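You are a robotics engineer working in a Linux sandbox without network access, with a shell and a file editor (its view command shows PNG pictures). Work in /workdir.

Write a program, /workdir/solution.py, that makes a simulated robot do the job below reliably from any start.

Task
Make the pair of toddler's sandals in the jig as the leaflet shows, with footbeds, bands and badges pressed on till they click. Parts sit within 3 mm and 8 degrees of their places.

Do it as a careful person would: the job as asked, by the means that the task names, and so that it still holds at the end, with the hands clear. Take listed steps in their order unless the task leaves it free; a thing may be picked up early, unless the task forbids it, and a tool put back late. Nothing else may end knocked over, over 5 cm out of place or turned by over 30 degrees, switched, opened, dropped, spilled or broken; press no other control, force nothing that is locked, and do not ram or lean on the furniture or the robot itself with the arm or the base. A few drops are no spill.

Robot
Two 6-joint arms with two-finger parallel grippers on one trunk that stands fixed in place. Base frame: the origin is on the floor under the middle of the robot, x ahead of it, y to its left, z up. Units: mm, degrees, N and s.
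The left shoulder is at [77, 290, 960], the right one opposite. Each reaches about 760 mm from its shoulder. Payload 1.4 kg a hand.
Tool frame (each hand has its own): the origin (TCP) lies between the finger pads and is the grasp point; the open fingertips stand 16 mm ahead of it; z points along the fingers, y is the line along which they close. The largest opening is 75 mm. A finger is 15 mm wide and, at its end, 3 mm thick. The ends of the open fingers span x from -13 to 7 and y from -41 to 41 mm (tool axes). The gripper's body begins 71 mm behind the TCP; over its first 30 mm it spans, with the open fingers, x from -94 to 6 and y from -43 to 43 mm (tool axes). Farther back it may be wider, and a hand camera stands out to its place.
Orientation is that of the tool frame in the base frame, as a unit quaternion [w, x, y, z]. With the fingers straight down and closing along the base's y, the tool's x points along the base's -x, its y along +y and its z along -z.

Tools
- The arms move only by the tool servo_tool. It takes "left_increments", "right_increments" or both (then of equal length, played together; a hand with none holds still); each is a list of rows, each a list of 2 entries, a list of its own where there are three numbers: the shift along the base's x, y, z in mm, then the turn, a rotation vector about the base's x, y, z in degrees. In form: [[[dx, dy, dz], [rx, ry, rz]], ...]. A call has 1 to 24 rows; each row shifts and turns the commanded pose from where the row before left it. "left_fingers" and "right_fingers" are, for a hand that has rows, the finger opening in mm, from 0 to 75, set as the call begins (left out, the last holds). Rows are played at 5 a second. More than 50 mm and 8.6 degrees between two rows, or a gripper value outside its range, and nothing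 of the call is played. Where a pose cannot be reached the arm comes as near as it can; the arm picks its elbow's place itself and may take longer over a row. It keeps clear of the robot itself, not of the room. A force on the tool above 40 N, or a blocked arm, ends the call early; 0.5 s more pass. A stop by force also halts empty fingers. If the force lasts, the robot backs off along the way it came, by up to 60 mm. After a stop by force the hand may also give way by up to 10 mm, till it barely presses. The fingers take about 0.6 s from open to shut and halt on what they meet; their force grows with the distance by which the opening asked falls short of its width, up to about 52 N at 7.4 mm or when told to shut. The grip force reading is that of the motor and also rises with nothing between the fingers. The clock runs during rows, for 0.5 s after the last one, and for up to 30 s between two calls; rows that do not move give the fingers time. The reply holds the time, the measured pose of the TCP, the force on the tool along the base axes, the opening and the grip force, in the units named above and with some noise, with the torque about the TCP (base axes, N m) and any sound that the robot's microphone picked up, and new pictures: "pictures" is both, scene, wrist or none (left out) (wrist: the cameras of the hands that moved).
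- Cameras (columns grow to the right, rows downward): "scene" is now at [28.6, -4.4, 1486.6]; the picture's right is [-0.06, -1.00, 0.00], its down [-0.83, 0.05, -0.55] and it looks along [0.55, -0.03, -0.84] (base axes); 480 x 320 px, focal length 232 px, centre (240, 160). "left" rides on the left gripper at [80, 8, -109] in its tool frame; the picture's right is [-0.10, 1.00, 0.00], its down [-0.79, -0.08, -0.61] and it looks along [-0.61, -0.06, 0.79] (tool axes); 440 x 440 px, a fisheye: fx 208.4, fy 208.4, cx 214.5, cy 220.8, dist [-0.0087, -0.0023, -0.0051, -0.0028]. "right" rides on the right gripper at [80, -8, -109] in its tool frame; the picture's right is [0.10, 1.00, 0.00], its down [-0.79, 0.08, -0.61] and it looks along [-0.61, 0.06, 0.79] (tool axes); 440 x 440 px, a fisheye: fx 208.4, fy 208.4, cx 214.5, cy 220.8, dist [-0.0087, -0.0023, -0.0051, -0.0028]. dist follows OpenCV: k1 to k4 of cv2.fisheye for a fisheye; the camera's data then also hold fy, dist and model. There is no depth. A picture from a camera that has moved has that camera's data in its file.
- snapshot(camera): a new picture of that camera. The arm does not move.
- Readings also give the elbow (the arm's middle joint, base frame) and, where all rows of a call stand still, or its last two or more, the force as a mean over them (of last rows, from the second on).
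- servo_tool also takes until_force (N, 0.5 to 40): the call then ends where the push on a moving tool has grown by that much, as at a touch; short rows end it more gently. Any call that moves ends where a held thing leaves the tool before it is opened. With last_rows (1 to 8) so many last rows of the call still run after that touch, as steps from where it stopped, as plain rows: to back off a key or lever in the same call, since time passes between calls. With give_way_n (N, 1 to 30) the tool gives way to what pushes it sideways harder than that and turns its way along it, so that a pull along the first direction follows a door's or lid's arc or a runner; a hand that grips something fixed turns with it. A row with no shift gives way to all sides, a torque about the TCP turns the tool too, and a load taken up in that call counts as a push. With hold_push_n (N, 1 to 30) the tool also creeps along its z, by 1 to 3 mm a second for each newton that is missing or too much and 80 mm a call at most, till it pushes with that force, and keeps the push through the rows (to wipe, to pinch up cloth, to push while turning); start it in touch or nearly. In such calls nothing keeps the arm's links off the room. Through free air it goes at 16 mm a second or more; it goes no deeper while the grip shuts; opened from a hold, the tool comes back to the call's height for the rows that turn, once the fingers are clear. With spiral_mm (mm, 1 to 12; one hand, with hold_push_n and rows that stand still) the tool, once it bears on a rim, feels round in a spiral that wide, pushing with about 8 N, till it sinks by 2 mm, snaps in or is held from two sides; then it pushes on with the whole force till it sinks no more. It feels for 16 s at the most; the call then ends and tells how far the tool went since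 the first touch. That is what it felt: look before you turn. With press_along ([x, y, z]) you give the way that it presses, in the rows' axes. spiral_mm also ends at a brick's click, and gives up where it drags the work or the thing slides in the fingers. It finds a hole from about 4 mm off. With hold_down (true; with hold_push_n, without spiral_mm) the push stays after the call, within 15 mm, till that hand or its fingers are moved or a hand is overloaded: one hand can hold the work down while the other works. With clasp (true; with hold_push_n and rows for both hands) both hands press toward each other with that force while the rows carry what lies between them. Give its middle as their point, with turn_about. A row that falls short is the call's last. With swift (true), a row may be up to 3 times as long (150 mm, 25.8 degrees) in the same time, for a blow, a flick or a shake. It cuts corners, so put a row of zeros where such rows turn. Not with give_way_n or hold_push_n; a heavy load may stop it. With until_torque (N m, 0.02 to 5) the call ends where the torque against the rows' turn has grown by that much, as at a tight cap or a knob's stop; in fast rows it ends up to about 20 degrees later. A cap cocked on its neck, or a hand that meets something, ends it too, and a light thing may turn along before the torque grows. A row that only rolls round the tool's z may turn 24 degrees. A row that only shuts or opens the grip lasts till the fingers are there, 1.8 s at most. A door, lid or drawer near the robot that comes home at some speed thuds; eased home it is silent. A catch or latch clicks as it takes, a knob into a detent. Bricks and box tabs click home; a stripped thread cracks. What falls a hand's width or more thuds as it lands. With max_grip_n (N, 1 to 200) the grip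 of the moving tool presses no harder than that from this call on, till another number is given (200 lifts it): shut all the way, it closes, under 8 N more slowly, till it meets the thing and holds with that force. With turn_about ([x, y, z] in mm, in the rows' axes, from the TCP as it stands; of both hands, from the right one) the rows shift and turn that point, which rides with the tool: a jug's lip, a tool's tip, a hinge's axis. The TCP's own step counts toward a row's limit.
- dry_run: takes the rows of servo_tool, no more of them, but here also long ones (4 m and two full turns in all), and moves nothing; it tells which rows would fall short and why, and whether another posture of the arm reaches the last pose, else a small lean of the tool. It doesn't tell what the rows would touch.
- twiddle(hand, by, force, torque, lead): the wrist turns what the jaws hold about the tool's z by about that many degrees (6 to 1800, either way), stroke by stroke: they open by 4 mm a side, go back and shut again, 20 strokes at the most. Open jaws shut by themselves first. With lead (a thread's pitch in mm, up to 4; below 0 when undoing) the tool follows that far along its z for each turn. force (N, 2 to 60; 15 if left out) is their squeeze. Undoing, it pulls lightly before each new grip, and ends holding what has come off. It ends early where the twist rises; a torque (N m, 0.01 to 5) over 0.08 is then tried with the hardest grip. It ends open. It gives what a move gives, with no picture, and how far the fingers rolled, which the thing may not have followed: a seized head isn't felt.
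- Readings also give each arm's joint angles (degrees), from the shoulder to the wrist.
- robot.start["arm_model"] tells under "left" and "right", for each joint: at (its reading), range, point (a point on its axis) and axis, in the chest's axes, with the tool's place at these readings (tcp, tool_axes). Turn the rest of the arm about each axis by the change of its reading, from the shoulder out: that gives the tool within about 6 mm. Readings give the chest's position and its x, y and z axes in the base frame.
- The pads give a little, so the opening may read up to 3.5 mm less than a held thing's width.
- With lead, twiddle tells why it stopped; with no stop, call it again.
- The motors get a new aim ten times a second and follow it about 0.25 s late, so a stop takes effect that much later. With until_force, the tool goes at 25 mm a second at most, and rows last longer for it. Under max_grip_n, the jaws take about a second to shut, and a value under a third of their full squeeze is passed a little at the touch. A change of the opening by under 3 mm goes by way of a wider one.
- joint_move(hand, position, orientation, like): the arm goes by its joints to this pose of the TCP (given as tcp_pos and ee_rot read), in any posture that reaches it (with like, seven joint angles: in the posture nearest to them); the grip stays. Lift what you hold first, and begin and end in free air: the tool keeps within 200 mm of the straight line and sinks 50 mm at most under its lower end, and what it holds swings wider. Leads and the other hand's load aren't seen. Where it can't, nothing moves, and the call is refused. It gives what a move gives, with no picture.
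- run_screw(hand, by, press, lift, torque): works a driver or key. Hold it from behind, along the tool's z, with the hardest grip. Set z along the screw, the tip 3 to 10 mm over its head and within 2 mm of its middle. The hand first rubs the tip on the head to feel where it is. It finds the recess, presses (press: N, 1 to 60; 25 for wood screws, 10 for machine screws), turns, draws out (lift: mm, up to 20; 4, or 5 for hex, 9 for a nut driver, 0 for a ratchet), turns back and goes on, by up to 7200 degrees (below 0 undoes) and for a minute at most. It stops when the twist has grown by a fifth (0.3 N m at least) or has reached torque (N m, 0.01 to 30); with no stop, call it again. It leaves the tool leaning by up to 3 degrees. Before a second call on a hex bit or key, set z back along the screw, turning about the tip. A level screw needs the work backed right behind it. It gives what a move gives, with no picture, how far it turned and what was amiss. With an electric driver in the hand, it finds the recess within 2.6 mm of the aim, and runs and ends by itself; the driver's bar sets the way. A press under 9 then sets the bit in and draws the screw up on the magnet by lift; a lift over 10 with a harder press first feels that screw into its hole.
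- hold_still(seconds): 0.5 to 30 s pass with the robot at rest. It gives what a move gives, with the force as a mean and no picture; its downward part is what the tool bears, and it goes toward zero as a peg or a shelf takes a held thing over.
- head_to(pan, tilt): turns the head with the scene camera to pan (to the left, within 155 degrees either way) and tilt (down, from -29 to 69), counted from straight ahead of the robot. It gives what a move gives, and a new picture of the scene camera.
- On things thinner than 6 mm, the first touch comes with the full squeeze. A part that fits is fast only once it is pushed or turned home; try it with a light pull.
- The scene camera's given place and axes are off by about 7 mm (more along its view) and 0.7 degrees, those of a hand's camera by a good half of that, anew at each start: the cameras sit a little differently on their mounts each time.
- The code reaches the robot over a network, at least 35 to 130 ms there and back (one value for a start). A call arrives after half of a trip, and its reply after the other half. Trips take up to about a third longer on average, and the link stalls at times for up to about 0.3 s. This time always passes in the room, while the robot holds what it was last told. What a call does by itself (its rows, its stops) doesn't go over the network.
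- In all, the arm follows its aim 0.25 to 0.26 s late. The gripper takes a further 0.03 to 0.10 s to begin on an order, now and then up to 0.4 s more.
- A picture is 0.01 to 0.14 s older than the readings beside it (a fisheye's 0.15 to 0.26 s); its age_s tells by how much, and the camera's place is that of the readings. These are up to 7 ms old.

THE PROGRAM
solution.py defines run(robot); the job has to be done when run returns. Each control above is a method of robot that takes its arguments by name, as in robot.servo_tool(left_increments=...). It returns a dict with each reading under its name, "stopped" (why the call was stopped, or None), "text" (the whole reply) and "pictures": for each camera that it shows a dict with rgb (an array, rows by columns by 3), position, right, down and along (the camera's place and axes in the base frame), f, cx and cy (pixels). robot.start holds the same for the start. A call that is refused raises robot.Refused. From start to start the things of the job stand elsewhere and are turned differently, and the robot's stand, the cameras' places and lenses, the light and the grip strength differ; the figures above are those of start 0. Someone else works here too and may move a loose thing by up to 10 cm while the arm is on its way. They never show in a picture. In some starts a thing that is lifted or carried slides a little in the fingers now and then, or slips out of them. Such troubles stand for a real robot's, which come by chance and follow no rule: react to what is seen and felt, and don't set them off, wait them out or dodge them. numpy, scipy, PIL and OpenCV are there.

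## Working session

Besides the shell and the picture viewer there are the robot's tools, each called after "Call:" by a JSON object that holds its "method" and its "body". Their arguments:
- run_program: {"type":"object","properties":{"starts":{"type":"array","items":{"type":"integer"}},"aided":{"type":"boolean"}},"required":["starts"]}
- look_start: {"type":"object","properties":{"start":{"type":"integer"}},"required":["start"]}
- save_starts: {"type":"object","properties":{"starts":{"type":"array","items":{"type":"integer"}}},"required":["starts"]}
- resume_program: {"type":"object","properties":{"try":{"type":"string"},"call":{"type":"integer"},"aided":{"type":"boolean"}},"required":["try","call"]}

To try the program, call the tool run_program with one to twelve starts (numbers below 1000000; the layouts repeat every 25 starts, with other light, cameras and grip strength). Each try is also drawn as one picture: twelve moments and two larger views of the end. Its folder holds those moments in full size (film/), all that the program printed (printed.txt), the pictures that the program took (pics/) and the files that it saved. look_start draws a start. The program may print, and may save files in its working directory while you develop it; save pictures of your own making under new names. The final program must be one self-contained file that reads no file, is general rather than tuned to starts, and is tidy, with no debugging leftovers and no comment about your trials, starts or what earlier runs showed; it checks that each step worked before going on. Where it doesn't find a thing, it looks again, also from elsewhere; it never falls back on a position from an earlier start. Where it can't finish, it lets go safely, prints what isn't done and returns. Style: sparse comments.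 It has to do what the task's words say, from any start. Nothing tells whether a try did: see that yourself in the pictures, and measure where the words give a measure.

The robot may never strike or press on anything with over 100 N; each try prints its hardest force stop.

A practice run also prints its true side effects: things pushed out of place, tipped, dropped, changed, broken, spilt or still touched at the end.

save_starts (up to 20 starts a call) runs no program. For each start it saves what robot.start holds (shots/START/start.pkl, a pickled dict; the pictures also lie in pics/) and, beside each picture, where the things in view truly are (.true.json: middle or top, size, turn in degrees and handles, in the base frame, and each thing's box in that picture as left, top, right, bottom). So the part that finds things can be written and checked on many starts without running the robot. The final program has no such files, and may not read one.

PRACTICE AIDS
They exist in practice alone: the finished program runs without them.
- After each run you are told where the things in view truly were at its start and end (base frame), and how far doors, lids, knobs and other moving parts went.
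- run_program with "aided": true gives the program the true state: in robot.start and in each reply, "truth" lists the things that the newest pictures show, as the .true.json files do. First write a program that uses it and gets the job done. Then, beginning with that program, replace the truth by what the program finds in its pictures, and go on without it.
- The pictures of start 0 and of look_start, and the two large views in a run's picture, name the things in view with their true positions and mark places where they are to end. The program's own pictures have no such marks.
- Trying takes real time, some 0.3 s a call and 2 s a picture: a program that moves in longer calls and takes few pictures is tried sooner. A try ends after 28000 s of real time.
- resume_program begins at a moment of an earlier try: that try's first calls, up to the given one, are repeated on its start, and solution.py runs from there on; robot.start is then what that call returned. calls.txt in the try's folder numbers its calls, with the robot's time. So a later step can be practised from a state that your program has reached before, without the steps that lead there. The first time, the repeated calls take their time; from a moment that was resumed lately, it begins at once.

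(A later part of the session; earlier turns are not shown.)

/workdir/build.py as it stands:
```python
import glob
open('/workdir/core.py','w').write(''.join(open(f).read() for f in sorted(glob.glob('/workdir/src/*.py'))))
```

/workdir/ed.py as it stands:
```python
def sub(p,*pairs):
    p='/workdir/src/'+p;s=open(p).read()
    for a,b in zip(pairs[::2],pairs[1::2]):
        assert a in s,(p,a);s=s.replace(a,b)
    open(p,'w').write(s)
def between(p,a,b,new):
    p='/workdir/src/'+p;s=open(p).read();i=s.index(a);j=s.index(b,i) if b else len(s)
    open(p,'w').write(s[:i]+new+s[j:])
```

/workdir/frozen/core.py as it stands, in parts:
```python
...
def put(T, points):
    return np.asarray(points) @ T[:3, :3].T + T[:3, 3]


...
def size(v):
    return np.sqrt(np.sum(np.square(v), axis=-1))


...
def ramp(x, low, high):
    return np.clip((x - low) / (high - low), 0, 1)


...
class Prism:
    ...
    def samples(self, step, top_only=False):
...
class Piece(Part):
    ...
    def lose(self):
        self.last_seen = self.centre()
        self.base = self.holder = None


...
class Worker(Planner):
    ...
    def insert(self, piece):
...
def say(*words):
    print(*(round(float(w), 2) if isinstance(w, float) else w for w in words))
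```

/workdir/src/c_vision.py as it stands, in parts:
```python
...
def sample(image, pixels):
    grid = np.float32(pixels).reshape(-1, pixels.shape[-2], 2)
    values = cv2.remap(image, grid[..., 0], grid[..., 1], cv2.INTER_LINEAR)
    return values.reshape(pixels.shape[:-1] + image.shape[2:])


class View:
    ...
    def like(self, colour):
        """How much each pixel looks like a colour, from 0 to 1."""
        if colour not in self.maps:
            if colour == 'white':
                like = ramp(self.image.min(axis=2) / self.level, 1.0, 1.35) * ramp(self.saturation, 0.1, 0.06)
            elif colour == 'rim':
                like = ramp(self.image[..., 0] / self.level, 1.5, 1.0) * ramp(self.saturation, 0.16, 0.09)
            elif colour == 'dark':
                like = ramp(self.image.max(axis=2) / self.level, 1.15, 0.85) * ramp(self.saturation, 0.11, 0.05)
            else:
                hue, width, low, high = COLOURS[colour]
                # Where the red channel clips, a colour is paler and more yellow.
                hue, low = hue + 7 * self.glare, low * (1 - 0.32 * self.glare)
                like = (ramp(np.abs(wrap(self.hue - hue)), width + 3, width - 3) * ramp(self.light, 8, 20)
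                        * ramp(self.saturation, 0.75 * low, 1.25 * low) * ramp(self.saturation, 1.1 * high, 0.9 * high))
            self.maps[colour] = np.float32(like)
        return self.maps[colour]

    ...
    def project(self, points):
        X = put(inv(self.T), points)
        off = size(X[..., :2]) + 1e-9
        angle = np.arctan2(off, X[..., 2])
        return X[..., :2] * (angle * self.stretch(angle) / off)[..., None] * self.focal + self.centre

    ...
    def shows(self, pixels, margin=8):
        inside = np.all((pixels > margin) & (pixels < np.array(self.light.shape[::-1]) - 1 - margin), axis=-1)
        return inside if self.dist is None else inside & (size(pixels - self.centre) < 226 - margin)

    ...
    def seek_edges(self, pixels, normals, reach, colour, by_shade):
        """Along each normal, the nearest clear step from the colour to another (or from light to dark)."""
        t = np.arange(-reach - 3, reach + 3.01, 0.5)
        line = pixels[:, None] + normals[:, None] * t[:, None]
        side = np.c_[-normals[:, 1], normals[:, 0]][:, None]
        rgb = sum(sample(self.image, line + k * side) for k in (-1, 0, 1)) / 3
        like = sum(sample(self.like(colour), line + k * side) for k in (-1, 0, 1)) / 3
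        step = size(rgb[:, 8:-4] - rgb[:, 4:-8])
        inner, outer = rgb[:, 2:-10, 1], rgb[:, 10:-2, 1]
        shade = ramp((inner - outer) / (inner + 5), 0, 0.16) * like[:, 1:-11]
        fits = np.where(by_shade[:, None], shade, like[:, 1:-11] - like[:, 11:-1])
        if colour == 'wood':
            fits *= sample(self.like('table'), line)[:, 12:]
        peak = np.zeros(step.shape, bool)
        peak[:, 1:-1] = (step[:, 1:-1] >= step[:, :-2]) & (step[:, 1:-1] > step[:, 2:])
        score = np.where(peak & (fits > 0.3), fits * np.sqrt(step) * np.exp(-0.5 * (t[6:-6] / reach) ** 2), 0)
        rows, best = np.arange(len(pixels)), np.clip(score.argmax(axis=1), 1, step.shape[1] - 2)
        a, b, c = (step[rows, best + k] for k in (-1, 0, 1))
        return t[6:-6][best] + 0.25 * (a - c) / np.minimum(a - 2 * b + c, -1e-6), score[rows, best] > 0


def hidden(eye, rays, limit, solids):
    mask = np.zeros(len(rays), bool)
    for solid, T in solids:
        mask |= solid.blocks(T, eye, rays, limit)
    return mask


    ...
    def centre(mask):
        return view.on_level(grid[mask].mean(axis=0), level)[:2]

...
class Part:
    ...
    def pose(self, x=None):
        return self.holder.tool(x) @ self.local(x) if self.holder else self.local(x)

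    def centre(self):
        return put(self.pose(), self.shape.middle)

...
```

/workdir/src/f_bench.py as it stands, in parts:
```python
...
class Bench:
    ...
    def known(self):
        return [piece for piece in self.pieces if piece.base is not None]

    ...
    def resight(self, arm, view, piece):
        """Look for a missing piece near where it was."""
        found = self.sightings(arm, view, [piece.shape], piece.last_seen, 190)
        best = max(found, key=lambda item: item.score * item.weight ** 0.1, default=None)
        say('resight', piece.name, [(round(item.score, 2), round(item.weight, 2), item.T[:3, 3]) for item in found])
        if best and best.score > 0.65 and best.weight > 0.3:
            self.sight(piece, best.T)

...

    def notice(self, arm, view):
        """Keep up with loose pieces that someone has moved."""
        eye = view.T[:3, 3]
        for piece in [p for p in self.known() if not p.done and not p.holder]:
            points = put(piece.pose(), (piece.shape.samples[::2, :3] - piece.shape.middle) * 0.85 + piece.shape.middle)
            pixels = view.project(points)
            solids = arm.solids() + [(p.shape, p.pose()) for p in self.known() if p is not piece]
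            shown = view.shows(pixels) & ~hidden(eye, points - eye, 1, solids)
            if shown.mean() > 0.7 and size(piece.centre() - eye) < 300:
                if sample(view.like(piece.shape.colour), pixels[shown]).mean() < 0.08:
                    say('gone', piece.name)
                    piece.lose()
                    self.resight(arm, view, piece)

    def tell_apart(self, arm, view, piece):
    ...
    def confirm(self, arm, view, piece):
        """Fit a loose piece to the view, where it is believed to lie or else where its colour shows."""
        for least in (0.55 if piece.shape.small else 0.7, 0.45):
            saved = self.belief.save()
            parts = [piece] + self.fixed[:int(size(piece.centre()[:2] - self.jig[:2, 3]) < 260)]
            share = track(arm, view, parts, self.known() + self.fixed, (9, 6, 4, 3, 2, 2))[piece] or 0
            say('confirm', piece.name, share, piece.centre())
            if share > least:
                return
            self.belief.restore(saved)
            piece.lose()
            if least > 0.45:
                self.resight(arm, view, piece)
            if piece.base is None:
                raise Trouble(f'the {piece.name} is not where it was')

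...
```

```bash
cd /workdir; cat src/h_work.py; cat exp.py; cat sol_dev.py; cat rec.py
```

```text
# ---------------------------------------------------------------- the work

HOVER = 22.0
IN_HAND = (0.6, 0.25, 0.6, 0.5, 0.6, 0.5)
SLIDE = (2.5, 0.3, 2.5, 0.5, 4, 0.5)
SEATED = (0.5, 0.5, 0.4, 0.2, 0.2, 0.5)
ATTEMPTS = 18


class Worker(Planner):
    """Picks the pieces, sets them in their places and presses them home."""

    def clicks(self):
        return sum(arm.clicks for arm in self.arms)

    def approach(self, arm, piece, G, height, width):
        """Bring the hand over a loose piece and look that it is still there."""
        T = piece.pose() @ G
        self.use(arm)
        self.go(arm, lifted(T, height), width=width)
        view = arm.snapshot()
        if not piece.shape.small:
            self.tell_apart(arm, view, piece)
        self.check_place(arm, view, piece)
        self.notice(arm, view)
        if self.cost(arm, piece.pose() @ G, width, self.around(piece), 1) == np.inf:
            raise Trouble(f'the {piece.name} needs another grasp')

    def check_place(self, arm, view, piece):
        before = piece.pose()
        self.confirm(arm, view, piece)
        # Of the poses that look alike, keep the one that the grasp was chosen for.
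        piece.base = piece.base @ min(piece.shape.twins(), key=lambda twin: size(gap(before, piece.pose() @ twin)[3:]))
        moved = gap(before, piece.pose())
        if size(moved[:3]) > 20 or size(moved[3:]) > 20:
            raise Trouble(f'the {piece.name} has been moved')

    def pick(self, piece, arm, grasp):
        G = self.cheapest(arm, piece, piece.pose(), grasp.T, grasp.opening, self.around(piece))[1] @ grasp.T
        above = piece.shape.height - grasp.tips

        def sink(height):
            if arm.move(lifted(piece.pose() @ G, height), until_force=14):
                raise Trouble(f'the fingers met something beside the {piece.name}')

        self.approach(arm, piece, G, above + HOVER, grasp.opening)
        sink(above + 5)
        if piece.shape.small and piece.ground and grasp.lean < 47:
            # A picture tells little about how far off a small thing is, so the fingertips feel for the bench.
            if arm.feel_down(arm.tips() - piece.ground + 24):
                say('touch', arm.tips() - piece.ground)
                if abs(arm.tips() - piece.ground) > 7:
                    raise Trouble(f'the fingers met something beside the {piece.name}')
                self.belief.measure(lambda x: arm.tips(x) - piece.ground, 0.35)
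            self.check_place(arm, arm.snapshot(), piece)
        else:
            self.check_place(arm, arm.snapshot(), piece)
            arm.settle(lifted(piece.pose() @ G, above + 4), 1.2)
            sink(0)
        arm.settle(piece.pose() @ G, 0.9)
        arm.play([STILL], width=0)
        say('grip', arm.width, grasp.width, gap(arm.tool(), piece.pose() @ G))
        if not -5 < arm.width - grasp.width < 3:
            arm.play([STILL], width=grasp.opening)
            piece.lose()
            raise Trouble(f'the fingers missed the {piece.name}')
        # The pads centre the piece and square it up; it keeps its place along them.
        off = gap(pose(PINCH), inv(arm.tool()) @ piece.pose() @ G @ pose(PINCH)) * (1, 0, 1, 0, 1, 0)
        piece.locate(nudge(pose(PINCH), off) @ pose(-PINCH) @ inv(G), IN_HAND, arm)
        arm.held, arm.holding = piece, arm.width
        arm.shift((0, 0, 22))
        self.check_hold(arm)

    def check_hold(self, arm):
        piece = arm.held
        if piece and arm.width < arm.holding - 7:
            piece.lose()
            arm.held = None
            raise Trouble(f'the {piece.name} slipped out')

    def watch(self, arm, reaches=(5, 4, 3, 2, 2)):
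        """Look at the held piece and at the work under it."""
        self.check_hold(arm)
        view = arm.snapshot()
        if arm.held and self.refit(arm, view, arm.held, SLIDE) < 0.4:
            raise Trouble(f'the {arm.held.name} sits badly in the fingers')
        parts = self.fixed + [p for p in self.pieces if p.done and not (p.shape.small or p.covered)]
        shares = track(arm, view, parts, self.known(), reaches)
        say('watch', {p.name: s and round(float(s), 2) for p, s in shares.items()}, self.belief.x[arm.local])
        return view

    def release(self, arm):
        piece = arm.held
        arm.unload()
        piece.locate(piece.pose(), (1.5, 1.5, 1.5, 2, 2, 2))
        arm.held = None
        arm.play([STILL], width=arm.width + 14)
        arm.shift((0, 0, put(piece.pose(), piece.shape.corners)[:, 2].max() + 16 - arm.tips()))

    def set_down(self, piece, spots):
        """Lay the held piece on the first of the spots that is free and within reach."""
        arm = piece.holder
        for spot in spots:
            def cheapest():
                return self.cheapest(arm, piece, spot, inv(piece.local()), min(arm.width + 14, 75), self.things([piece]), 2)

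            if cheapest()[0] == np.inf:
                continue
            where = spot @ cheapest()[1]
            self.go(arm, lifted(where, 25) @ inv(piece.local()))
            self.notice(arm, self.watch(arm))
            if self.space(piece.shape, where, self.things([piece])) > 5 and cheapest()[0] < np.inf:
                arm.move(lifted(where, 6) @ inv(piece.local()), until_force=14)
                self.check_hold(arm)
                arm.feel_down(32)
                self.release(arm)
                return self.sight(piece, at(*piece.pose()[:2, 3], TABLE, heading(piece.pose())))
        raise Trouble(f'there is no free spot for the {piece.name}')

    def drag(self, piece):
        arm, T, way, end = self.plan_drag(piece)
        G = inv(piece.pose()) @ T
        say('drag', piece.name, arm.name, way, end[:3, 3], heading(end), arm.joints(piece.pose() @ G)[0])
        self.approach(arm, piece, G, 34, 0)
        arm.settle(lifted(piece.pose() @ G, 12), 1.0)
        arm.feel_down(13)
        arm.shift(way - (0, 0, 2), pace=5, until_force=18)
        say('dragged', arm.force, arm.tips())
        arm.shift((0, 0, 35))
        piece.lose()
        piece.last_seen = put(end, piece.shape.middle)

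    def insert(self, piece):
        arm, clicks = piece.holder, self.clicks()

        def cheapest():
            cost, twin = self.cheapest(arm, piece, piece.goal(), inv(piece.local()), min(arm.width + 14, 75),
                                       self.things(piece.stack()), 1)
            if cost == np.inf:
                raise Trouble(f'the {piece.name} cannot be put in as it is held')
            return twin

        def target(height):
            return lifted(piece.goal() @ twin, height) @ inv(piece.local())

        def proud():
            """How far its highest corner stands above where it belongs."""
            corners = piece.shape.corners
            return (put(piece.pose(), corners) - put(piece.goal() @ twin, corners))[:, 2].max()

        def home():
            self.check_hold(arm)
            if not piece.clicks and (proud() > 2 or not piece.shape.small):
                self.watch(arm)
            say('   miss', gap(piece.goal() @ twin, piece.pose()), proud(), arm.force, self.clicks() - clicks)
            return self.clicks() > clicks if piece.clicks else proud() < 2.8

        def twist(angle):
            arm.push(14, [np.array([0, 0, 0, 0, 0, angle * k / 3]) for k in (1, 1, 1, -1, -1, -1)])

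        def centre():
            arm.settle(target(piece.entry + 3), 0.8, point=piece.local()[:3, 3])

        efforts = [lambda: arm.feel_down(proud() + 18, stray=2),
                   lambda: arm.push(16 if piece.clicks else 8, [STILL], spiral_mm=3)]
        if not piece.shape.small:
            efforts += [lambda: twist(2.5), lambda: twist(-2.5)]
        twin = cheapest()
        self.go(arm, target(piece.entry + HOVER))
        self.watch(arm, (9, 6, 4, 3, 2, 2))
        for _ in range(4):
            twin = cheapest()
            arm.move(target(piece.entry + 6), until_force=14)
            self.watch(arm)
            centre()
            say('   near', gap(piece.goal() @ twin, piece.pose()))
            for effort in efforts:
                if size(gap(piece.goal(), piece.pose())[:2]) > 2 and proud() > piece.entry - 3:
                    arm.unload()
                    centre()
                effort()
                if home():
                    return self.release(arm)
            if piece.clicks and proud() < piece.entry - 5 and size(gap(piece.goal(), piece.pose())[:2]) < 2.5:
                return self.release(arm)
            arm.unload()
            arm.shift((0, 0, piece.entry + 8))
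            self.watch(arm)
        raise Trouble(f'the {piece.name} does not go in')

    def inspect(self, arm, piece):
        """Whether the piece is seen to sit in its place."""
        for part in piece.stack()[1:-1]:
            self.belief.loosen(part.cells, (0.4, 0.4, 0.1, 0, 0, 0.25))
        piece.done = False
        view = self.watch(arm)
        piece.locate(piece.goal(), SEATED)
        share = self.refit(arm, view, piece, (2, 2, 2, 3, 3, 3 * bool(piece.shape.period)))
        off = size(put(piece.pose(), piece.shape.corners) - put(piece.goal(), piece.shape.corners)).max()
        say('inspect', piece.name, share, off, gap(piece.goal(), piece.pose()))
        piece.ground = None
        if share < 0.4:
            piece.lose()
            raise Trouble(f'the {piece.name} is not in its place')
        return off < 3

    def press(self, piece):
        """Push a piece home with the shut fingertips; returns the arm that did."""
        clicks, things = self.clicks(), self.things(piece.stack())
        for pad in piece.pads:
            _, arm, T = self.pointing(put(piece.pose(), pad), things)
            if arm:
                G = inv(piece.pose()) @ T
                self.use(arm)
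                self.go(arm, lifted(T, 20), width=0)
                self.watch(arm)
                arm.settle(lifted(piece.pose() @ G, 5), 1.0)
                arm.feel_down(28)
                for options in ({'force': 18}, {'force': 25, 'spiral_mm': 2}) if piece.clicks else ({'force': 6, 'spiral_mm': 2},):
                    if self.clicks() == clicks:
                        arm.push(**options)
                say('pressed', piece.name, arm.force, self.clicks() - clicks)
                arm.unload()
                arm.shift((0, 0, 30), width=0)
                arm.play([STILL], width=60)
                if self.clicks() > clicks or not piece.clicks:
                    return

    def fasten(self, last):
        """Press pieces again till each that should have clicked has, and none has come undone."""
        pieces = [p for p in self.pieces[::-1] if p.clicks and (p.done or p is last)]
        for piece in sorted(pieces, key=lambda p: p.side != last.side):
            if self.clicks() < len(pieces):
                self.press(piece)
        self.arms[0].clicks -= max(self.clicks() - len(pieces), 0)
        return self.clicks() == len(pieces)

    def advance(self, piece):
        """Take the next step that brings the piece nearer to its place."""
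        if piece.base is None:
            self.find(piece)
        plan = self.plan(piece)
        plan = (piece, *plan) if plan else self.plan_room(piece)
        if not plan:
            return self.drag(piece)
        piece, arm, grasp, spot = plan
        say('plan', piece.name, arm.name, grasp.lean, grasp.width, spot is not None and (spot[:3, 3], heading(spot)))
        self.pick(piece, arm, grasp)
        if spot is not None:
            return self.set_down(piece, [spot])
        self.insert(piece)
        if piece.clicks:
            piece.locate(piece.goal(), SEATED)
            fast = self.fasten(piece)
            self.inspect(self.busy, piece)
        else:
            fast = self.inspect(arm, piece)
            if not fast:
                self.press(piece)
                fast = self.inspect(self.busy, piece)
        piece.done = fast
        if fast and piece.shape.colour == 'blue':
            piece.support.covered = True

    def recover(self):
        """Get the hands empty and off the bench."""
        for arm in self.arms:
            try:
                self.check_hold(arm)
                if arm.tips() < TABLE + 80:
                    arm.unload()
                    arm.shift((0, 0, 30))
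                if arm.held:
                    self.set_down(arm.held, self.spots(arm.held))
            except Trouble as trouble:
                print(trouble)

    def persist(self, step, *details):
        """Take a step till it returns something true, getting clear after each trouble."""
        for _ in range(ATTEMPTS):
            try:
                if any(arm.held for arm in self.arms):
                    raise Trouble('a hand is not empty')
                if step(*details):
                    return
            except Trouble as trouble:
                print(trouble)
                self.recover()
        raise Trouble('that step keeps failing')

    def fit(self, piece):
        self.persist(lambda: self.advance(piece) or piece.done)

    def prepare(self):
        steps = [functools.partial(self.park, arm) for arm in self.arms] + [self.find_jig]
        steps += [functools.partial(step, arm) for step in (self.park, self.calibrate) for arm in self.arms[::-1]]
        for step in steps + [self.survey]:
            self.persist(lambda: step() or True)

    def finish(self):
        """Let go of whatever is still held and take both hands away."""
        self.recover()
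        for arm in self.arms:
            try:
                if arm.held:
                    arm.feel_down(arm.tips() - TABLE)
                    self.release(arm)
                self.park(arm)
            except Trouble as trouble:
                print(trouble)


def run(robot):
    worker = Worker(robot)
    try:
        worker.prepare()
        for piece in worker.pieces:
            worker.fit(piece)
    except (Trouble, robot.Refused) as trouble:
        print(trouble)
    worker.finish()
    left = [piece.name for piece in worker.pieces if not piece.done]
    print('Not fitted: ' + (', '.join(left) or 'everything') if left or not worker.pieces else 'Both sandals are made.')


def say(*words):
    print(*(round(float(w), 2) if isinstance(w, float) else w for w in words))
import sys; sys.path.insert(0,'/workdir')
from dbg import *
import traceback,contextlib
def refresh(W):
    for p,q in zip(W.pieces,parts_list(Belief(),W.fixed[0])):
        for k,v in vars(q).items():
            if k in('shape','seat','entry','grasps','pads','hooks','clicks') or not hasattr(p,k):setattr(p,k,v)
def harness(body):
  def run(robot):
    r=Logged(robot)
    with open('out.txt','w',buffering=1) as f,contextlib.redirect_stdout(f):
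      try:
        print('began',time.strftime('%H:%M:%S'),os.getcwd())
        if robot.start.get('time_s',1)>0:
            path=open('/workdir/resume.txt').read().strip();r.base=int(path[-8:-4]);W=load('/workdir/'+path,r);print('== checkpoint',r.base);refresh(W)
        else:
            W=Worker(r);W.prepare()
        body(W,r)
      except Exception:traceback.print_exc(file=f)
      finally:r.save();print('ended',time.strftime('%H:%M:%S'),'cpu',time.process_time())
  return run
import sys; sys.path.insert(0,'/workdir')
from exp import *
@harness
def run(W,r):
    try:
        for p in W.pieces:
            if not p.done:dump(W,r,p.name);W.fit(p)
    except Trouble as e:print('GAVE UP',e)
    dump(W,r,'end');W.finish()
"""records the state before each confirm/refit"""
import pickle,sys,numpy as np
def state(W):
    return dict(x=W.belief.x.copy(),P=W.belief.P.copy(),pieces=[(p.base,p.holder and p.holder.name,p.done,p.covered) for p in W.pieces],
        arms=[(a.q,a.trail,a.width,a.grey.copy(),a.reading,a.load,a.held and a.held.name) for a in W.arms],obstacles=len(W.obstacles))
def restore(W,s):
    W.belief.x,W.belief.P=s['x'].copy(),s['P'].copy()
    A={a.name:a for a in W.arms};N={p.name:p for p in W.pieces}
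    for p,(b,h,d,c) in zip(W.pieces,s['pieces']):p.base,p.holder,p.done,p.covered=b,A.get(h),d,c
    for a,v in zip(W.arms,s['arms']):a.q,a.trail,a.width,a.grey,a.reading,a.load=v[:6];a.grey=a.grey.copy();a.held=N.get(v[6])
def install(core,path,index):
    f=open(path,'wb');last={}
    snap=core.Arm.snapshot
    def spy(a):
        v=snap(a);last['i']=index();return v
    core.Arm.snapshot=spy
    for name in('refit','confirm','inspect'):
        def wrapf(g,name):
            def h(W,arm,*a,**k):
                piece=a[0] if name=='inspect' else a[1]
                s=state(W);i=last['i'] if name!='inspect' else index()+1
                pickle.dump(dict(kind=name,arm=arm.name,piece=piece.name,i=i,state=s),f);f.flush()
                return g(W,arm,*a,**k)
            return h
        setattr(core.Worker,name,wrapf(getattr(core.Worker,name),name))
```

```bash
cd /workdir; cat dbg.py; echo ----; cat ev.py; echo ----; cat evall.sh evs.py evv.py r24.txt; python3 evs.py ev_old.txt | head -70
```

```text
import sys,pickle,time
sys.path.insert(0,'/workdir')
import core
from core import *
from PIL import Image
np.set_printoptions(precision=2,suppress=True,linewidth=190)
def tile(ims,cols,out='/workdir/v/a.png'):
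    h=max(i.shape[0] for i in ims);w=max(i.shape[1] for i in ims)
    W=np.zeros((h*((len(ims)+cols-1)//cols),w*min(cols,len(ims)),3),np.uint8)
    for k,i in enumerate(ims): W[(k//cols)*h:(k//cols)*h+i.shape[0],(k%cols)*w:(k%cols)*w+i.shape[1]]=i
    Image.fromarray(W).save(out)
def overlay(arm,view,parts,k=2,fingers=False,others=()):
    im=cv2.resize(np.uint8(np.clip(view.image,0,255)),None,fx=k,fy=k,interpolation=cv2.INTER_CUBIC)
    E=[(p.shape.colour,p.pose(),visible_edges(view,p.shape,p.pose(),arm.solids()+[(o.shape,o.pose()) for o in (*parts,*others) if o is not p and o.name!='jig'])) for p in parts]
    if fingers:E.append(('dark',arm.tool(),finger_edges(arm.width)))
    for c,T,(P,D,O,S,W) in E:
        if len(P)<2:continue
        uv,n=view.normals(put(T,P),D@T[:3,:3].T,O@T[:3,:3].T);d,f=view.seek_edges(uv,n,2,c,S)
        for u,nn,dd,ff in zip(uv,n,d,f):
            a=((u+.5)*k-.5)*8
            cv2.circle(im,tuple(np.int32(a)),7,(0,255,0) if ff else (255,0,255),-1,cv2.LINE_AA,3)
            if ff and abs(dd)>.35:cv2.line(im,tuple(np.int32(a)),tuple(np.int32(a+nn*dd*k*8*3)),(255,0,0),1,cv2.LINE_AA,3)
    return im[::-1,::-1]
class Fake:
    def __init__(s,start):s.start=start
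    def snapshot(s,camera):return s.start
class Logged:
    """wraps the robot, keeps every call"""
    def __init__(s,r):s.base=0;s.r=r;s.start=r.start;s.Refused=r.Refused;s.n=0;s.f=open('log.pk','wb');pickle.dump(('start',{},r.start),s.f)
    def __getattr__(s,n):
        def f(**k):
            o=getattr(s.r,n)(**k);s.n+=1;pickle.dump((n,k,o),s.f);s.f.flush()
            ex=[l for l in o['text'].split('\n') if not l.startswith(('left_','right_','time_s','chest','head pan','left joints allow','right joints allow','pictures','stops so'))]
            if ex and n!='snapshot':print("   #",s.n+s.base,*[e.replace('the force on the tool changed by as much as was asked','force').split('; the commanded')[0][:300] for e in ex])
            return o
        return f
    def save(s):s.f.close()
def truth_of(o):
    return {(t['name'],tuple(t['centre'])):t for t in o.get('truth',[])}
def report(B,start):
    sys.path.insert(0,'/workdir');from tab import things
    T=things(start%25);b=[t['centre'] for t in T if 'star' in t['name']][0];J=at(b[0]+176,b[1]+30.6,740)
    for p in B.pieces:
        if p.base is None:print(p.name,'NOT FOUND');continue
        M=J@inv(B.jig)@p.pose();c=put(M,p.shape.middle);key=p.name.split()[-1]
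        C=[t for t in T if key in t['name'] and (key!='band' or p.shape.colour in t['name'] and p.name.split()[1] in t['name']) and (key not in('sole','footbed') or p.name.split()[0] in t['name']) and (key!='badge' or p.name.split()[1] in t['name'])]
        if not C:print(p.name,c,'no truth');continue
        t=min(C,key=lambda t:size(c-t['centre']));print(f'{p.name:20s} {p.score:.2f}',c-t['centre'],round(wrap(heading(M)-t['yaw']-90,p.shape.period or 1),1))
class Replay:
    def __init__(s,L):s.L=L;s.start=L[0][2];s.i=0;s.Refused=RuntimeError
    def __getattr__(s,n):
        def f(**k):
            s.i+=1
            if s.i>=len(s.L):raise EOFError
            assert s.L[s.i][0]==n,(s.i,n,s.L[s.i][0]);return s.L[s.i][2]
        return f
import io,os,glob
def dump(W,r,tag):
    """checkpoint for resume_program"""
    class P(pickle.Pickler):
        def persistent_id(s,o):
            if o is r:return 'robot'
            for n in ('NEXT_JOB','PLATE','HOLDER','LEAFLET','MODULE','SQUEAKER','CUSHION','EYE'):
                if o is getattr(core,n):return n
    n=r.n+r.base
    with open(f'ck_{n:04d}.pkl','wb') as f:P(f).dump(W)
    print(f'== checkpoint {n} {tag}')
def load(path,r):
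    class U(pickle.Unpickler):
        def persistent_load(s,k):return r if k=='robot' else getattr(core,k)
    return U(open(path,'rb')).load()
def wire(view,items,k=4,half=70,centre=None):
    im=cv2.resize(np.uint8(np.clip(view.image,0,255)),None,fx=k,fy=k,interpolation=cv2.INTER_CUBIC)
    for P,c in items:
        for u in view.project(P):
            if np.all(np.abs(u)<1000):cv2.circle(im,tuple(np.int32(((u+.5)*k-.5)*8)),6,c,-1,cv2.LINE_AA,3)
    im=im[::-1,::-1];c=np.int32((439-view.project(centre))*k) if centre is not None else np.array([222,225])*k
    c=np.clip(c,half*k,(440-half)*k)
    return np.ascontiguousarray(im[c[1]-half*k:c[1]+half*k,c[0]-half*k:c[0]+half*k])
def scene_wire(W,arm,view,k=4,half=70):
    items=[(put(arm.tool(),finger_edges(arm.width)[0]),(0,255,255))]
    for p in W.known()+W.fixed:
        if size(p.centre()-arm.tool()[:3,3])<170:
            E=visible_edges(view,p.shape,p.pose(),arm.solids()+[(o.shape,o.pose()) for o in W.known() if o is not p])
            if len(E[0]):items.append((put(p.pose(),E[0]),(255,255,0) if p.holder else (255,0,255)))
    return wire(view,items,k,half)
def read_log(run):
    import re
    d=glob.glob(f'/workdir/runs/{run}*' if '_' not in run else f'/workdir/runs/{run}'.replace('_','_start') if 'start' not in run else f'/workdir/runs/{run}')[0]
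    if os.path.exists(d+'/log.pkl'):L=pickle.load(open(d+'/log.pkl','rb'))
    else:
        L=[];f=open(d+'/log.pk','rb')
        try:
            while 1:L.append(pickle.load(f))
        except (EOFError,pickle.UnpicklingError):pass
    read_log.dir=d
    return L,int(re.search(r'checkpoint (\d+)',open(d+'/out.txt').read())[1]) if L[0][2].get('time_s',1)>0 else 0
def replay(run,ck,until,show=(),k=4,half=70,cols=3,step=None):
    """re-run the present code on a log from a checkpoint; overlays at the listed calls"""
    import re
    L,base=read_log(run);d=read_log.dir
    ims=[];last={}
    class R(Replay):
        def __getattr__(s,n):
            f=Replay.__getattr__(s,n)
            def g(**kw):
                if s.i+base in show and last:
                    im=scene_wire(W,last['arm'],last['view'],k,half);cv2.putText(im,str(s.i+base),(4,18),0,.6,(255,255,0),2);ims.append(im)
                if s.i+base>=until:raise EOFError
                return f(**kw)
            return g
    r=R(L);r.i=ck-base
    W=load(f'{d}/ck_{ck:04d}.pkl',r) if ck else Worker(r)
    snap=Arm.snapshot
    def spy(a):
        v=snap(a);last.update(arm=a,view=v);return v
    Arm.snapshot=spy
    try:
        if step:step(W)
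        else:
            if not ck:W.prepare()
            for p in W.pieces:
                if not p.done:W.fit(p)
    except EOFError:pass
    finally:Arm.snapshot=snap
    if ims:tile(ims,cols)
    return W,last,L,base
def true_state(W,o,start_truth):
    """compare beliefs with the truth in a reply"""
    if not o.get('truth') or W.jig is None:return {}
    b=[t['centre'] for t in start_truth if 'star' in t['name']]
    if not b:return {}
    J=at(b[0][0]+176,b[0][1]+30.6,740)@inv(W.jig);out={}
    for p in W.known():
        key=p.name.split()[-1]
        C=[t for t in o['truth'] if key in t['name'] and (key!='band' or p.shape.colour in t['name'] and p.name.split()[1] in t['name']) and (key not in('sole','footbed') or p.name.split()[0] in t['name']) and (key!='badge' or p.name.split()[1] in t['name']) and (key!='module' or 'light' in t['name'])]
        if not C:continue
        M=J@p.pose();c=put(M,p.shape.middle);t=min(C,key=lambda t:size(c-t['centre']))
        out[p]=f"err {np.round(c-t['centre'],1)} yaw {wrap(heading(M)-t['yaw']-90,p.shape.period or 1):.0f} tilt {np.degrees(np.arccos(min(M[2,2],1))):.0f}/{t['tilt']} z {t['centre'][2]:.0f}"
    return out
def spy_truth(get):
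    """print the true error after each fit; get() gives the worker and the start's truth"""
    snap=Arm.snapshot;last={}
    def spy(a):
        r=a.robot;f=r.snapshot
        class R:
            def snapshot(s,**k):last['o']=f(**k);return last['o']
        a.robot=R()
        try:return snap(a)
        finally:a.robot=r
    Arm.snapshot=spy
    for name in('refit','confirm'):
        def wrapf(g):
            def h(W,arm,view,piece,*a,**k):
                try:return g(W,arm,view,piece,*a,**k)
                finally:
                    t=true_state(W,last['o'],get()).get(piece)
                    if t:print('      TRUE',t)
            return h
        setattr(Bench,name,wrapf(getattr(Bench,name)))
----
"""ev.py out.pk run... : evaluate the present vision on recorded cases"""
import sys,os,re
if os.environ.get('OLD'):sys.path.insert(0,'/workdir/frozen');import core
sys.path.insert(0,'/workdir')
from dbg import *
import rec,contextlib,io
from tab import things
from exp import refresh
def cases(run):
    L,base=read_log(run);d=read_log.dir;ck=int(re.search(r'checkpoint (\d+)',open(d+'/out.txt').read())[1])
    r=Fake(None);W=load(f'{d}/ck_{ck:04d}.pkl',r);refresh(W);f=open(d+'/cases.pk','rb');T=things(int(run.split('_')[1])%25)
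    while 1:
        try:c=pickle.load(f)
        except (EOFError,pickle.UnpicklingError):return
        if c['i']-base>=len(L) or L[c['i']-base][0]!='snapshot':continue
        rec.restore(W,c['state']);r.start=L[c['i']-base][2]
        arm=[a for a in W.arms if a.name==c['arm']][0];piece=[p for p in W.pieces if p.name==c['piece']][0]
        kind=c['kind'] if c['kind']!='refit' else 'held' if piece.holder else None
        if kind:yield kind,c['i'],W,arm,piece,r.start,T
def view_of(arm,o):
    v=View(o['pictures'][arm.name],arm.grey);v.T=arm.camera();return v
def evaluate(kind,W,arm,piece,o,T):
    buf=io.StringIO();res=None
    with contextlib.redirect_stdout(buf):
        try:
            if kind=='confirm':W.confirm(arm,view_of(arm,o),piece)
            elif kind=='held':res=W.refit(arm,view_of(arm,o),piece,SLIDE)
            else:res=W.inspect(arm,piece)
        except Trouble as e:res='TROUBLE'
    return res,[l for l in buf.getvalue().split('\n') if l and not l.startswith('watch')],true_state(W,o,T).get(piece)
if __name__=='__main__':
  for run in sys.argv[1:]:
    seen={}
    for kind,i,W,arm,piece,o,T in cases(run):
        if os.environ.get('KIND',kind)!=kind:continue
        seen[kind,piece.name]=seen.get((kind,piece.name),0)+1
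        if seen[kind,piece.name]>6:continue
        res,lines,t=evaluate(kind,W,arm,piece,o,T)
        print(run,i,kind,piece.name.replace(' ','_'),res if not isinstance(res,float) else round(res,2),'|',' ; '.join(l.replace(piece.name,'').replace('np.float64','').replace('array','') for l in lines)[:170],'|',t,flush=True)
----
# evall.sh out run...
out=$1; shift; export OMP_NUM_THREADS=1; rm -rf /tmp/ev; mkdir -p /tmp/ev
for r in "$@"; do echo $r; done | xargs -P2 -I{} sh -c 'python3 ev.py {} > /tmp/ev/{}.txt 2>&1'; cat /tmp/ev/*.txt > $out; wc -l $out
import sys,re,collections,numpy as np
D=collections.defaultdict(list)
for l in open(sys.argv[1]):
    w=l.split();m=re.search(r'\| \w+ +([\d.]+)',l)
    if not m:print('??',l[:150]);continue
    D[w[2],w[3].split('_')[-1]+('-'+{'left_low_band':'or','right_high_band':'or'}.get(w[3],'te') if 'band' in w[3] else '')].append((float(m[1])-(.1 if ' None ' in l.split('|')[1] and w[2]!='confirm' else 0),w[4]=='TROUBLE',w[4]=='False'))
for k in sorted(D):
    a=np.array(D[k]);print(k,len(a),'share pct 0/5/25/50',np.percentile(a[:,0],[0,5,25,50]).round(2),'trouble',int(a[:,1].sum()),'false',int(a[:,2].sum()))
"""evv.py run:i[:kind] ... -> overlays after the fit (raw | overlay)"""
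from ev import *
import collections
want=collections.defaultdict(list)
for a in sys.argv[1:]:p=a.split(':');want[p[0]].append(int(p[1]))
ims=[];k=int(os.environ.get('K',3));h=int(os.environ.get('H',60))
for run in want:
    for kind,i,W,arm,piece,o,T in cases(run):
        if i in want[run] and (kind!='held' or piece.holder):
            want[run].remove(i);c=piece.centre();s=rec.state(W)
            res,lines,t=evaluate(kind,W,arm,piece,o,T);print(run,i,kind,res,lines,t)
            if piece.base is None or os.environ.get('PRIOR'):rec.restore(W,s)
            v=view_of(arm,o);im=overlay(arm,v,[piece],k,others=[p for p in W.known() if p.done or not piece.holder])
            u=np.clip(np.int32(439-v.project(c)),h,440-h)*k
            im=np.ascontiguousarray(im[u[1]-h*k:u[1]+h*k,u[0]-h*k:u[0]+h*k]);cv2.putText(im,f'{run[-3:]} {i} {kind}',(4,18),0,.6,(255,255,0),2);ims.append(im)
tile(ims,int(os.environ.get('C',5)))
024_125 024_126 024_130 024_132 024_134 024_135 024_136 024_139 024_141 024_144 024_146 024_149
('confirm', 'badge') 24 share pct 0/5/25/50 [0.64 0.68 0.81 0.88] trouble 0 false 0
('confirm', 'band-or') 29 share pct 0/5/25/50 [0.24 0.77 0.86 0.89] trouble 1 false 0
('confirm', 'band-te') 24 share pct 0/5/25/50 [0.77 0.79 0.9  0.92] trouble 0 false 0
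('confirm', 'cushion') 29 share pct 0/5/25/50 [0.   0.71 0.95 0.97] trouble 0 false 0
('confirm', 'footbed') 32 share pct 0/5/25/50 [0.93 0.97 0.99 1.  ] trouble 0 false 0
('confirm', 'module') 43 share pct 0/5/25/50 [0.   0.49 0.86 0.89] trouble 3 false 0
('confirm', 'sole') 80 share pct 0/5/25/50 [0.   0.04 0.89 0.98] trouble 9 false 0
('confirm', 'squeaker') 31 share pct 0/5/25/50 [0.   0.55 0.94 0.98] trouble 1 false 0
('held', 'badge') 19 share pct 0/5/25/50 [0.56 0.6  0.76 0.83] trouble 0 false 0
('held', 'band-or') 27 share pct 0/5/25/50 [0.54 0.59 0.67 0.79] trouble 0 false 0
('held', 'band-te') 24 share pct 0/5/25/50 [0.72 0.78 0.84 0.87] trouble 0 false 0
('held', 'cushion') 28 share pct 0/5/25/50 [0.88 0.91 0.93 0.96] trouble 0 false 0
('held', 'footbed') 29 share pct 0/5/25/50 [0.82 0.86 0.9  0.94] trouble 0 false 0
('held', 'module') 39 share pct 0/5/25/50 [0.52 0.58 0.74 0.85] trouble 0 false 0
('held', 'sole') 75 share pct 0/5/25/50 [0.38 0.64 0.73 0.81] trouble 0 false 0
('held', 'squeaker') 29 share pct 0/5/25/50 [0.8  0.83 0.96 0.98] trouble 0 false 0
('inspect', 'badge') 9 share pct 0/5/25/50 [0.77 0.81 0.9  0.93] trouble 0 false 0
('inspect', 'band-or') 10 share pct 0/5/25/50 [0.89 0.89 0.9  0.92] trouble 0 false 1
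('inspect', 'band-te') 10 share pct 0/5/25/50 [0.9  0.9  0.92 0.94] trouble 0 false 0
('inspect', 'cushion') 14 share pct 0/5/25/50 [0.88 0.88 0.9  0.92] trouble 0 false 0
('inspect', 'footbed') 14 share pct 0/5/25/50 [0.94 0.95 0.95 0.98] trouble 0 false 0
('inspect', 'module') 19 share pct 0/5/25/50 [0.06 0.22 0.7  0.77] trouble 3 false 2
('inspect', 'sole') 20 share pct 0/5/25/50 [0.76 0.8  0.9  0.96] trouble 0 false 0
('inspect', 'squeaker') 14 share pct 0/5/25/50 [0.79 0.82 0.9  0.92] trouble 0 false 0
```

```bash
cd /workdir; OMP_NUM_THREADS=1 PRIOR=1 K=2 H=80 C=5 python3 evv.py 024_126:69 024_130:143 024_130:153 024_130:337 024_132:124 024_132:133 024_134:85 024_134:163 024_134:202 024_134:607 024_135:118 024_135:199 024_136:68 024_144:289 024_125:76 | cut -c1-230
```

```text
024_126 69 confirm TROUBLE ['confirm left sole 0.51 [347.06 638.65 748.97]', 'resight left sole [(np.float64(0.51), np.float64(1.07), array([373.26, 647.76, 740.  ]))]'] None
024_130 143 held 0.6171206014065368 ['refit left light module 0.62 None [-0.99  0.03 -0.69  0.12  0.06 -0.23]'] err [-0.9 -0.1  0.2] yaw 0 tilt 0/0 z 785
024_130 153 inspect True ['refit left light module 0.63 None [ 0.02  0.37 -0.02 -0.03 -0.01 -0.13]', 'inspect left light module 0.63 0.42 [ 0.01  0.39 -0.02 -0.03 -0.01 -0.13]'] err [-0.6  0.5 -0.4] yaw -1 tilt 0/0 z 771
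024_130 337 held 0.6831869871941667 ['refit left low band 0.68 (-3.5, 9) [ 0.69 -0.    3.58 -1.31 10.64 -1.07]'] err [ 0.8  0.8 -3.8] yaw 2 tilt 11/1 z 826
024_132 124 held 0.6358810837082639 ['refit left light module 0.64 None [-0.5  -0.19 -0.41 -0.15 -0.06 -0.17]'] err [-0.8 -1.3  0.2] yaw -0 tilt 1/1 z 784
024_132 133 inspect TROUBLE ['refit left light module 0.24 (7, 0) [-1.15 -4.81  4.05 -0.   -0.   -0.85]', 'inspect left light module 0.24 6.56 [-1.15 -4.81  4.05 -0.   -0.   -0.85]'] None
024_134 85 confirm TROUBLE ['confirm right sole 0 [ 418.09 -315.64  749.  ]', 'resight right sole []'] None
024_134 163 held 0.4080023406424926 ['refit right sole 0.41 (-3.5, 9) [ 1.24 -0.05  4.38  1.5   7.72  1.58]'] err [ 1.   4.4 -5.4] yaw -2 tilt 19/22 z 788
024_134 202 confirm TROUBLE ['confirm left light module 0.48 [282.49 194.75 747.7 ]', 'resight left light module [(np.float64(0.48), np.float64(6.05), array([283.64, 202.7 , 739.7 ]))]'] None
024_134 607 confirm TROUBLE ['confirm right high band 0.24 [ 273.88 -439.35  768.98]', 'resight right high band [(np.float64(0.45), np.float64(2.58), array([ 274.21, -439.23,  740.  ]))]'] None
024_135 118 held 0.89408700564371 ['refit left light module 0.89 (7, 0) [-0.54 -0.11 -3.11 -0.14  0.59  0.66]'] err [-1.2  0.6  2.6] yaw -1 tilt 1/1 z 802
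024_135 199 confirm TROUBLE ['confirm left squeaker 0.52 [250.52 170.42 748.  ]', 'resight left squeaker [(np.float64(0.6), np.float64(5.33), array([250.58, 169.64, 740.  ]))]'] None
024_136 68 confirm TROUBLE ['confirm left sole 0.57 [358.65 286.47 748.94]', 'resight left sole [(np.float64(0.61), np.float64(1.12), array([381.76, 288.3 , 740.  ]))]'] None
024_144 289 held 0.6971978747920462 ['refit left low band 0.7 None [-1.67 -0.21 -0.65 -0.32  0.36 -0.12]'] err [ 0.8 -0.   0.1] yaw 1 tilt 1/1 z 829
024_125 76 held 0.6971449266157829 ['refit left sole 0.7 None [ 0.06 -0.06 -0.46  0.03  0.02 -0.19]'] err [-0.1  1.3 -4.3] yaw 0 tilt 0/0 z 765
```

View /workdir/v/a.png

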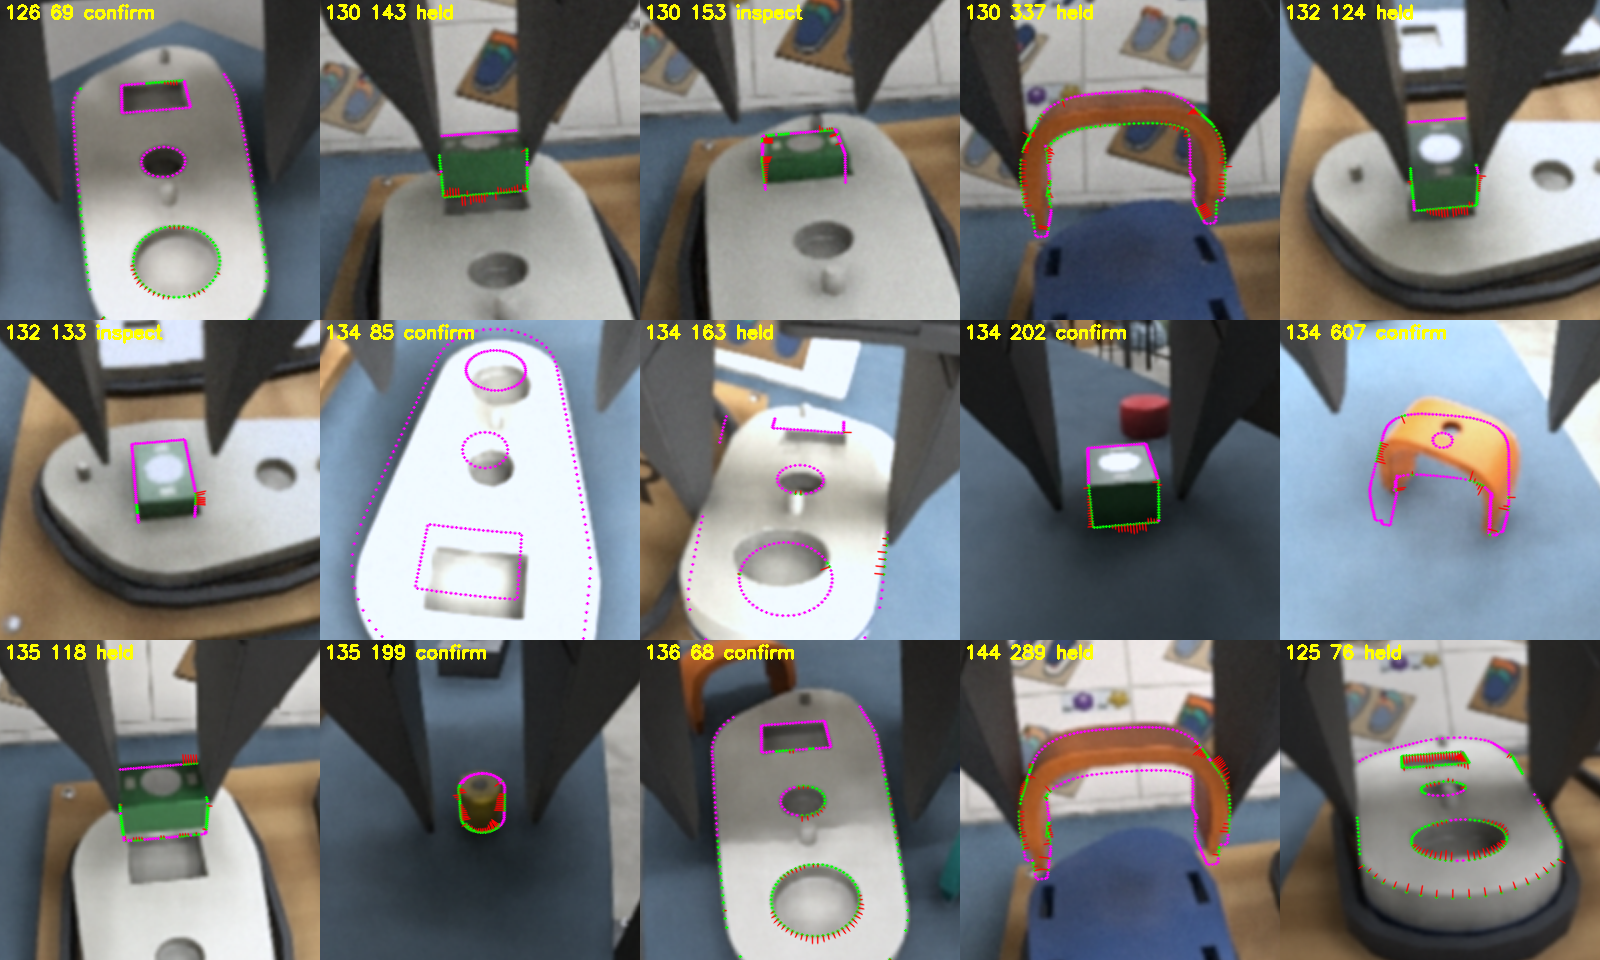

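```bash
cd /workdir; cat > /tmp/e1.py <<'EOF'
import sys;sys.path.insert(0,'/workdir')
from ed import *
sub('c_vision.py',
"""                like = ramp(self.image.min(axis=2) / self.level, 1.0, 1.35) * ramp(self.saturation, 0.1, 0.06)
""","""                like = ramp(self.image.min(axis=2), min(self.level, 200), min(1.35 * self.level, 232))
                like *= ramp(self.saturation, 0.1, 0.06)
""",
"""                hue, low = hue + 7 * self.glare, low * (1 - 0.32 * self.glare)
""","""                spill = 6 * self.glare * (colour == 'orange')
                hue, width, low = hue + 7 * self.glare + spill, width + spill, low * (1 - 0.32 * self.glare)
""")
between('c_vision.py',"        like = sum(sample(self.like(colour), line","        peak = np.zeros",
"""        like, table = (sum(sample(self.like(c), line + k * side) for k in (-1, 0, 1)) / 3 for c in (colour, 'table'))
        step = size(rgb[:, 8:-4] - rgb[:, 4:-8])
        inner, outer = rgb[:, 2:-10, 1], rgb[:, 10:-2, 1]
        shade = ramp((inner - outer) / (inner + 5), 0, 0.16)
        fits = np.where(by_shade[:, None], shade * like[:, 1:-11], like[:, 1:-11] - like[:, 11:-1])
        if colour == 'wood':
            fits *= table[:, 12:]
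        elif colour not in ('rim', 'dark'):
            # Shadow and gloss take a face's colour away; there any clear edge will do.
            plain = ramp(step / (np.minimum(inner, outer) + 15), 0.08, 0.16) * (1 - like[:, 11:-1])
            fits = np.maximum(fits, 0.36 * np.where(by_shade[:, None], shade, plain) * (1 - table[:, 1:-11]))
""")
sub('f_bench.py',
"""    def notice(self, arm, view):
        \"\"\"Keep up with loose pieces that someone has moved.\"\"\"
        eye = view.T[:3, 3]
        for piece in [p for p in self.known() if not p.done and not p.holder]:
            points = put(piece.pose(), (piece.shape.samples[::2, :3] - piece.shape.middle) * 0.85 + piece.shape.middle)
            pixels = view.project(points)
            solids = arm.solids() + [(p.shape, p.pose()) for p in self.known() if p is not piece]
            shown = view.shows(pixels) & ~hidden(eye, points - eye, 1, solids)
            if shown.mean() > 0.7 and size(piece.centre() - eye) < 300:
                if sample(view.like(piece.shape.colour), pixels[shown]).mean() < 0.08:
                    say('gone', piece.name)
                    piece.lose()
                    self.resight(arm, view, piece)
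""","""    def tint(self, arm, view, piece):
        \"\"\"How much of a piece the view shows, and how much of that has its colour.\"\"\"
        points = put(piece.pose(), (piece.shape.samples[::2, :3] - piece.shape.middle) * 0.85 + piece.shape.middle)
        pixels, eye = view.project(points), view.T[:3, 3]
        solids = arm.solids() + [(p.shape, p.pose()) for p in self.known() if p is not piece]
        shown = view.shows(pixels) & ~hidden(eye, points - eye, 1, solids)
        return shown.mean(), sample(view.like(piece.shape.colour), pixels[shown]).mean() if shown.any() else 0.0

    def notice(self, arm, view):
        \"\"\"Keep up with loose pieces that someone has moved.\"\"\"
        for piece in [p for p in self.known() if not p.done and not p.holder and size(p.centre() - view.T[:3, 3]) < 300]:
            shown, tint = self.tint(arm, view, piece)
            if shown > 0.7 and tint < 0.08:
                say('gone', piece.name)
                piece.lose()
                self.resight(arm, view, piece)
""",
"""            say('confirm', piece.name, share, piece.centre())
            if share > least:
""","""            say('confirm', piece.name, share, piece.centre(), 'tint', self.tint(arm, view, piece)[1])
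            if share > least and self.tint(arm, view, piece)[1] > 0.1:
""")
EOF
python3 /tmp/e1.py && python3 build.py && bash evall.sh ev_new.txt $(cat r24.txt) && python3 evs.py ev_new.txt; grep -E "TROUBLE|False" ev_new.txt | cut -c1-250
```

```text
672 ev_new.txt
('confirm', 'badge') 24 share pct 0/5/25/50 [0.64 0.68 0.83 0.88] trouble 0 false 0
('confirm', 'band-or') 29 share pct 0/5/25/50 [0.45 0.84 0.91 0.93] trouble 0 false 0
('confirm', 'band-te') 24 share pct 0/5/25/50 [0.77 0.79 0.91 0.92] trouble 0 false 0
('confirm', 'cushion') 29 share pct 0/5/25/50 [0.   0.93 0.96 0.97] trouble 0 false 0
('confirm', 'footbed') 32 share pct 0/5/25/50 [0.93 0.97 0.99 1.  ] trouble 0 false 0
('confirm', 'module') 43 share pct 0/5/25/50 [0.   0.82 0.89 0.92] trouble 0 false 0
('confirm', 'sole') 80 share pct 0/5/25/50 [0.04 0.91 0.98 1.  ] trouble 0 false 0
('confirm', 'squeaker') 31 share pct 0/5/25/50 [0.   0.9  0.94 0.98] trouble 0 false 0
('held', 'badge') 19 share pct 0/5/25/50 [0.74 0.76 0.82 0.85] trouble 0 false 0
('held', 'band-or') 27 share pct 0/5/25/50 [0.79 0.82 0.86 0.88] trouble 0 false 0
('held', 'band-te') 24 share pct 0/5/25/50 [0.79 0.83 0.86 0.89] trouble 0 false 0
('held', 'cushion') 28 share pct 0/5/25/50 [0.88 0.91 0.93 0.96] trouble 0 false 0
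('held', 'footbed') 29 share pct 0/5/25/50 [0.82 0.86 0.9  0.94] trouble 0 false 0
('held', 'module') 39 share pct 0/5/25/50 [0.68 0.81 0.9  0.94] trouble 0 false 0
('held', 'sole') 75 share pct 0/5/25/50 [0.65 0.71 0.86 0.94] trouble 0 false 0
('held', 'squeaker') 29 share pct 0/5/25/50 [0.92 0.94 0.98 0.99] trouble 0 false 0
('inspect', 'badge') 9 share pct 0/5/25/50 [0.84 0.86 0.9  0.92] trouble 0 false 0
('inspect', 'band-or') 10 share pct 0/5/25/50 [0.85 0.87 0.93 0.95] trouble 0 false 0
('inspect', 'band-te') 10 share pct 0/5/25/50 [0.91 0.91 0.92 0.95] trouble 0 false 0
('inspect', 'cushion') 14 share pct 0/5/25/50 [0.88 0.88 0.9  0.92] trouble 0 false 0
('inspect', 'footbed') 14 share pct 0/5/25/50 [0.94 0.95 0.95 0.98] trouble 0 false 0
('inspect', 'module') 19 share pct 0/5/25/50 [0.39 0.56 0.78 0.87] trouble 0 false 1
('inspect', 'sole') 20 share pct 0/5/25/50 [0.77 0.8  0.98 0.99] trouble 0 false 0
('inspect', 'squeaker') 14 share pct 0/5/25/50 [0.78 0.81 0.9  0.91] trouble 0 false 0
024_149 202 inspect left_light_module False | refit  0.58 (7, 0) [ 0.12 -3.85  6.7   0.02 -0.01 -0.34] ; inspect  0.58 7.78 [ 0.12 -3.86  6.7   0.02 -0.01 -0.34] | err [14.6 -5.9 -0.7] yaw 4 tilt 0/0 z 778
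```

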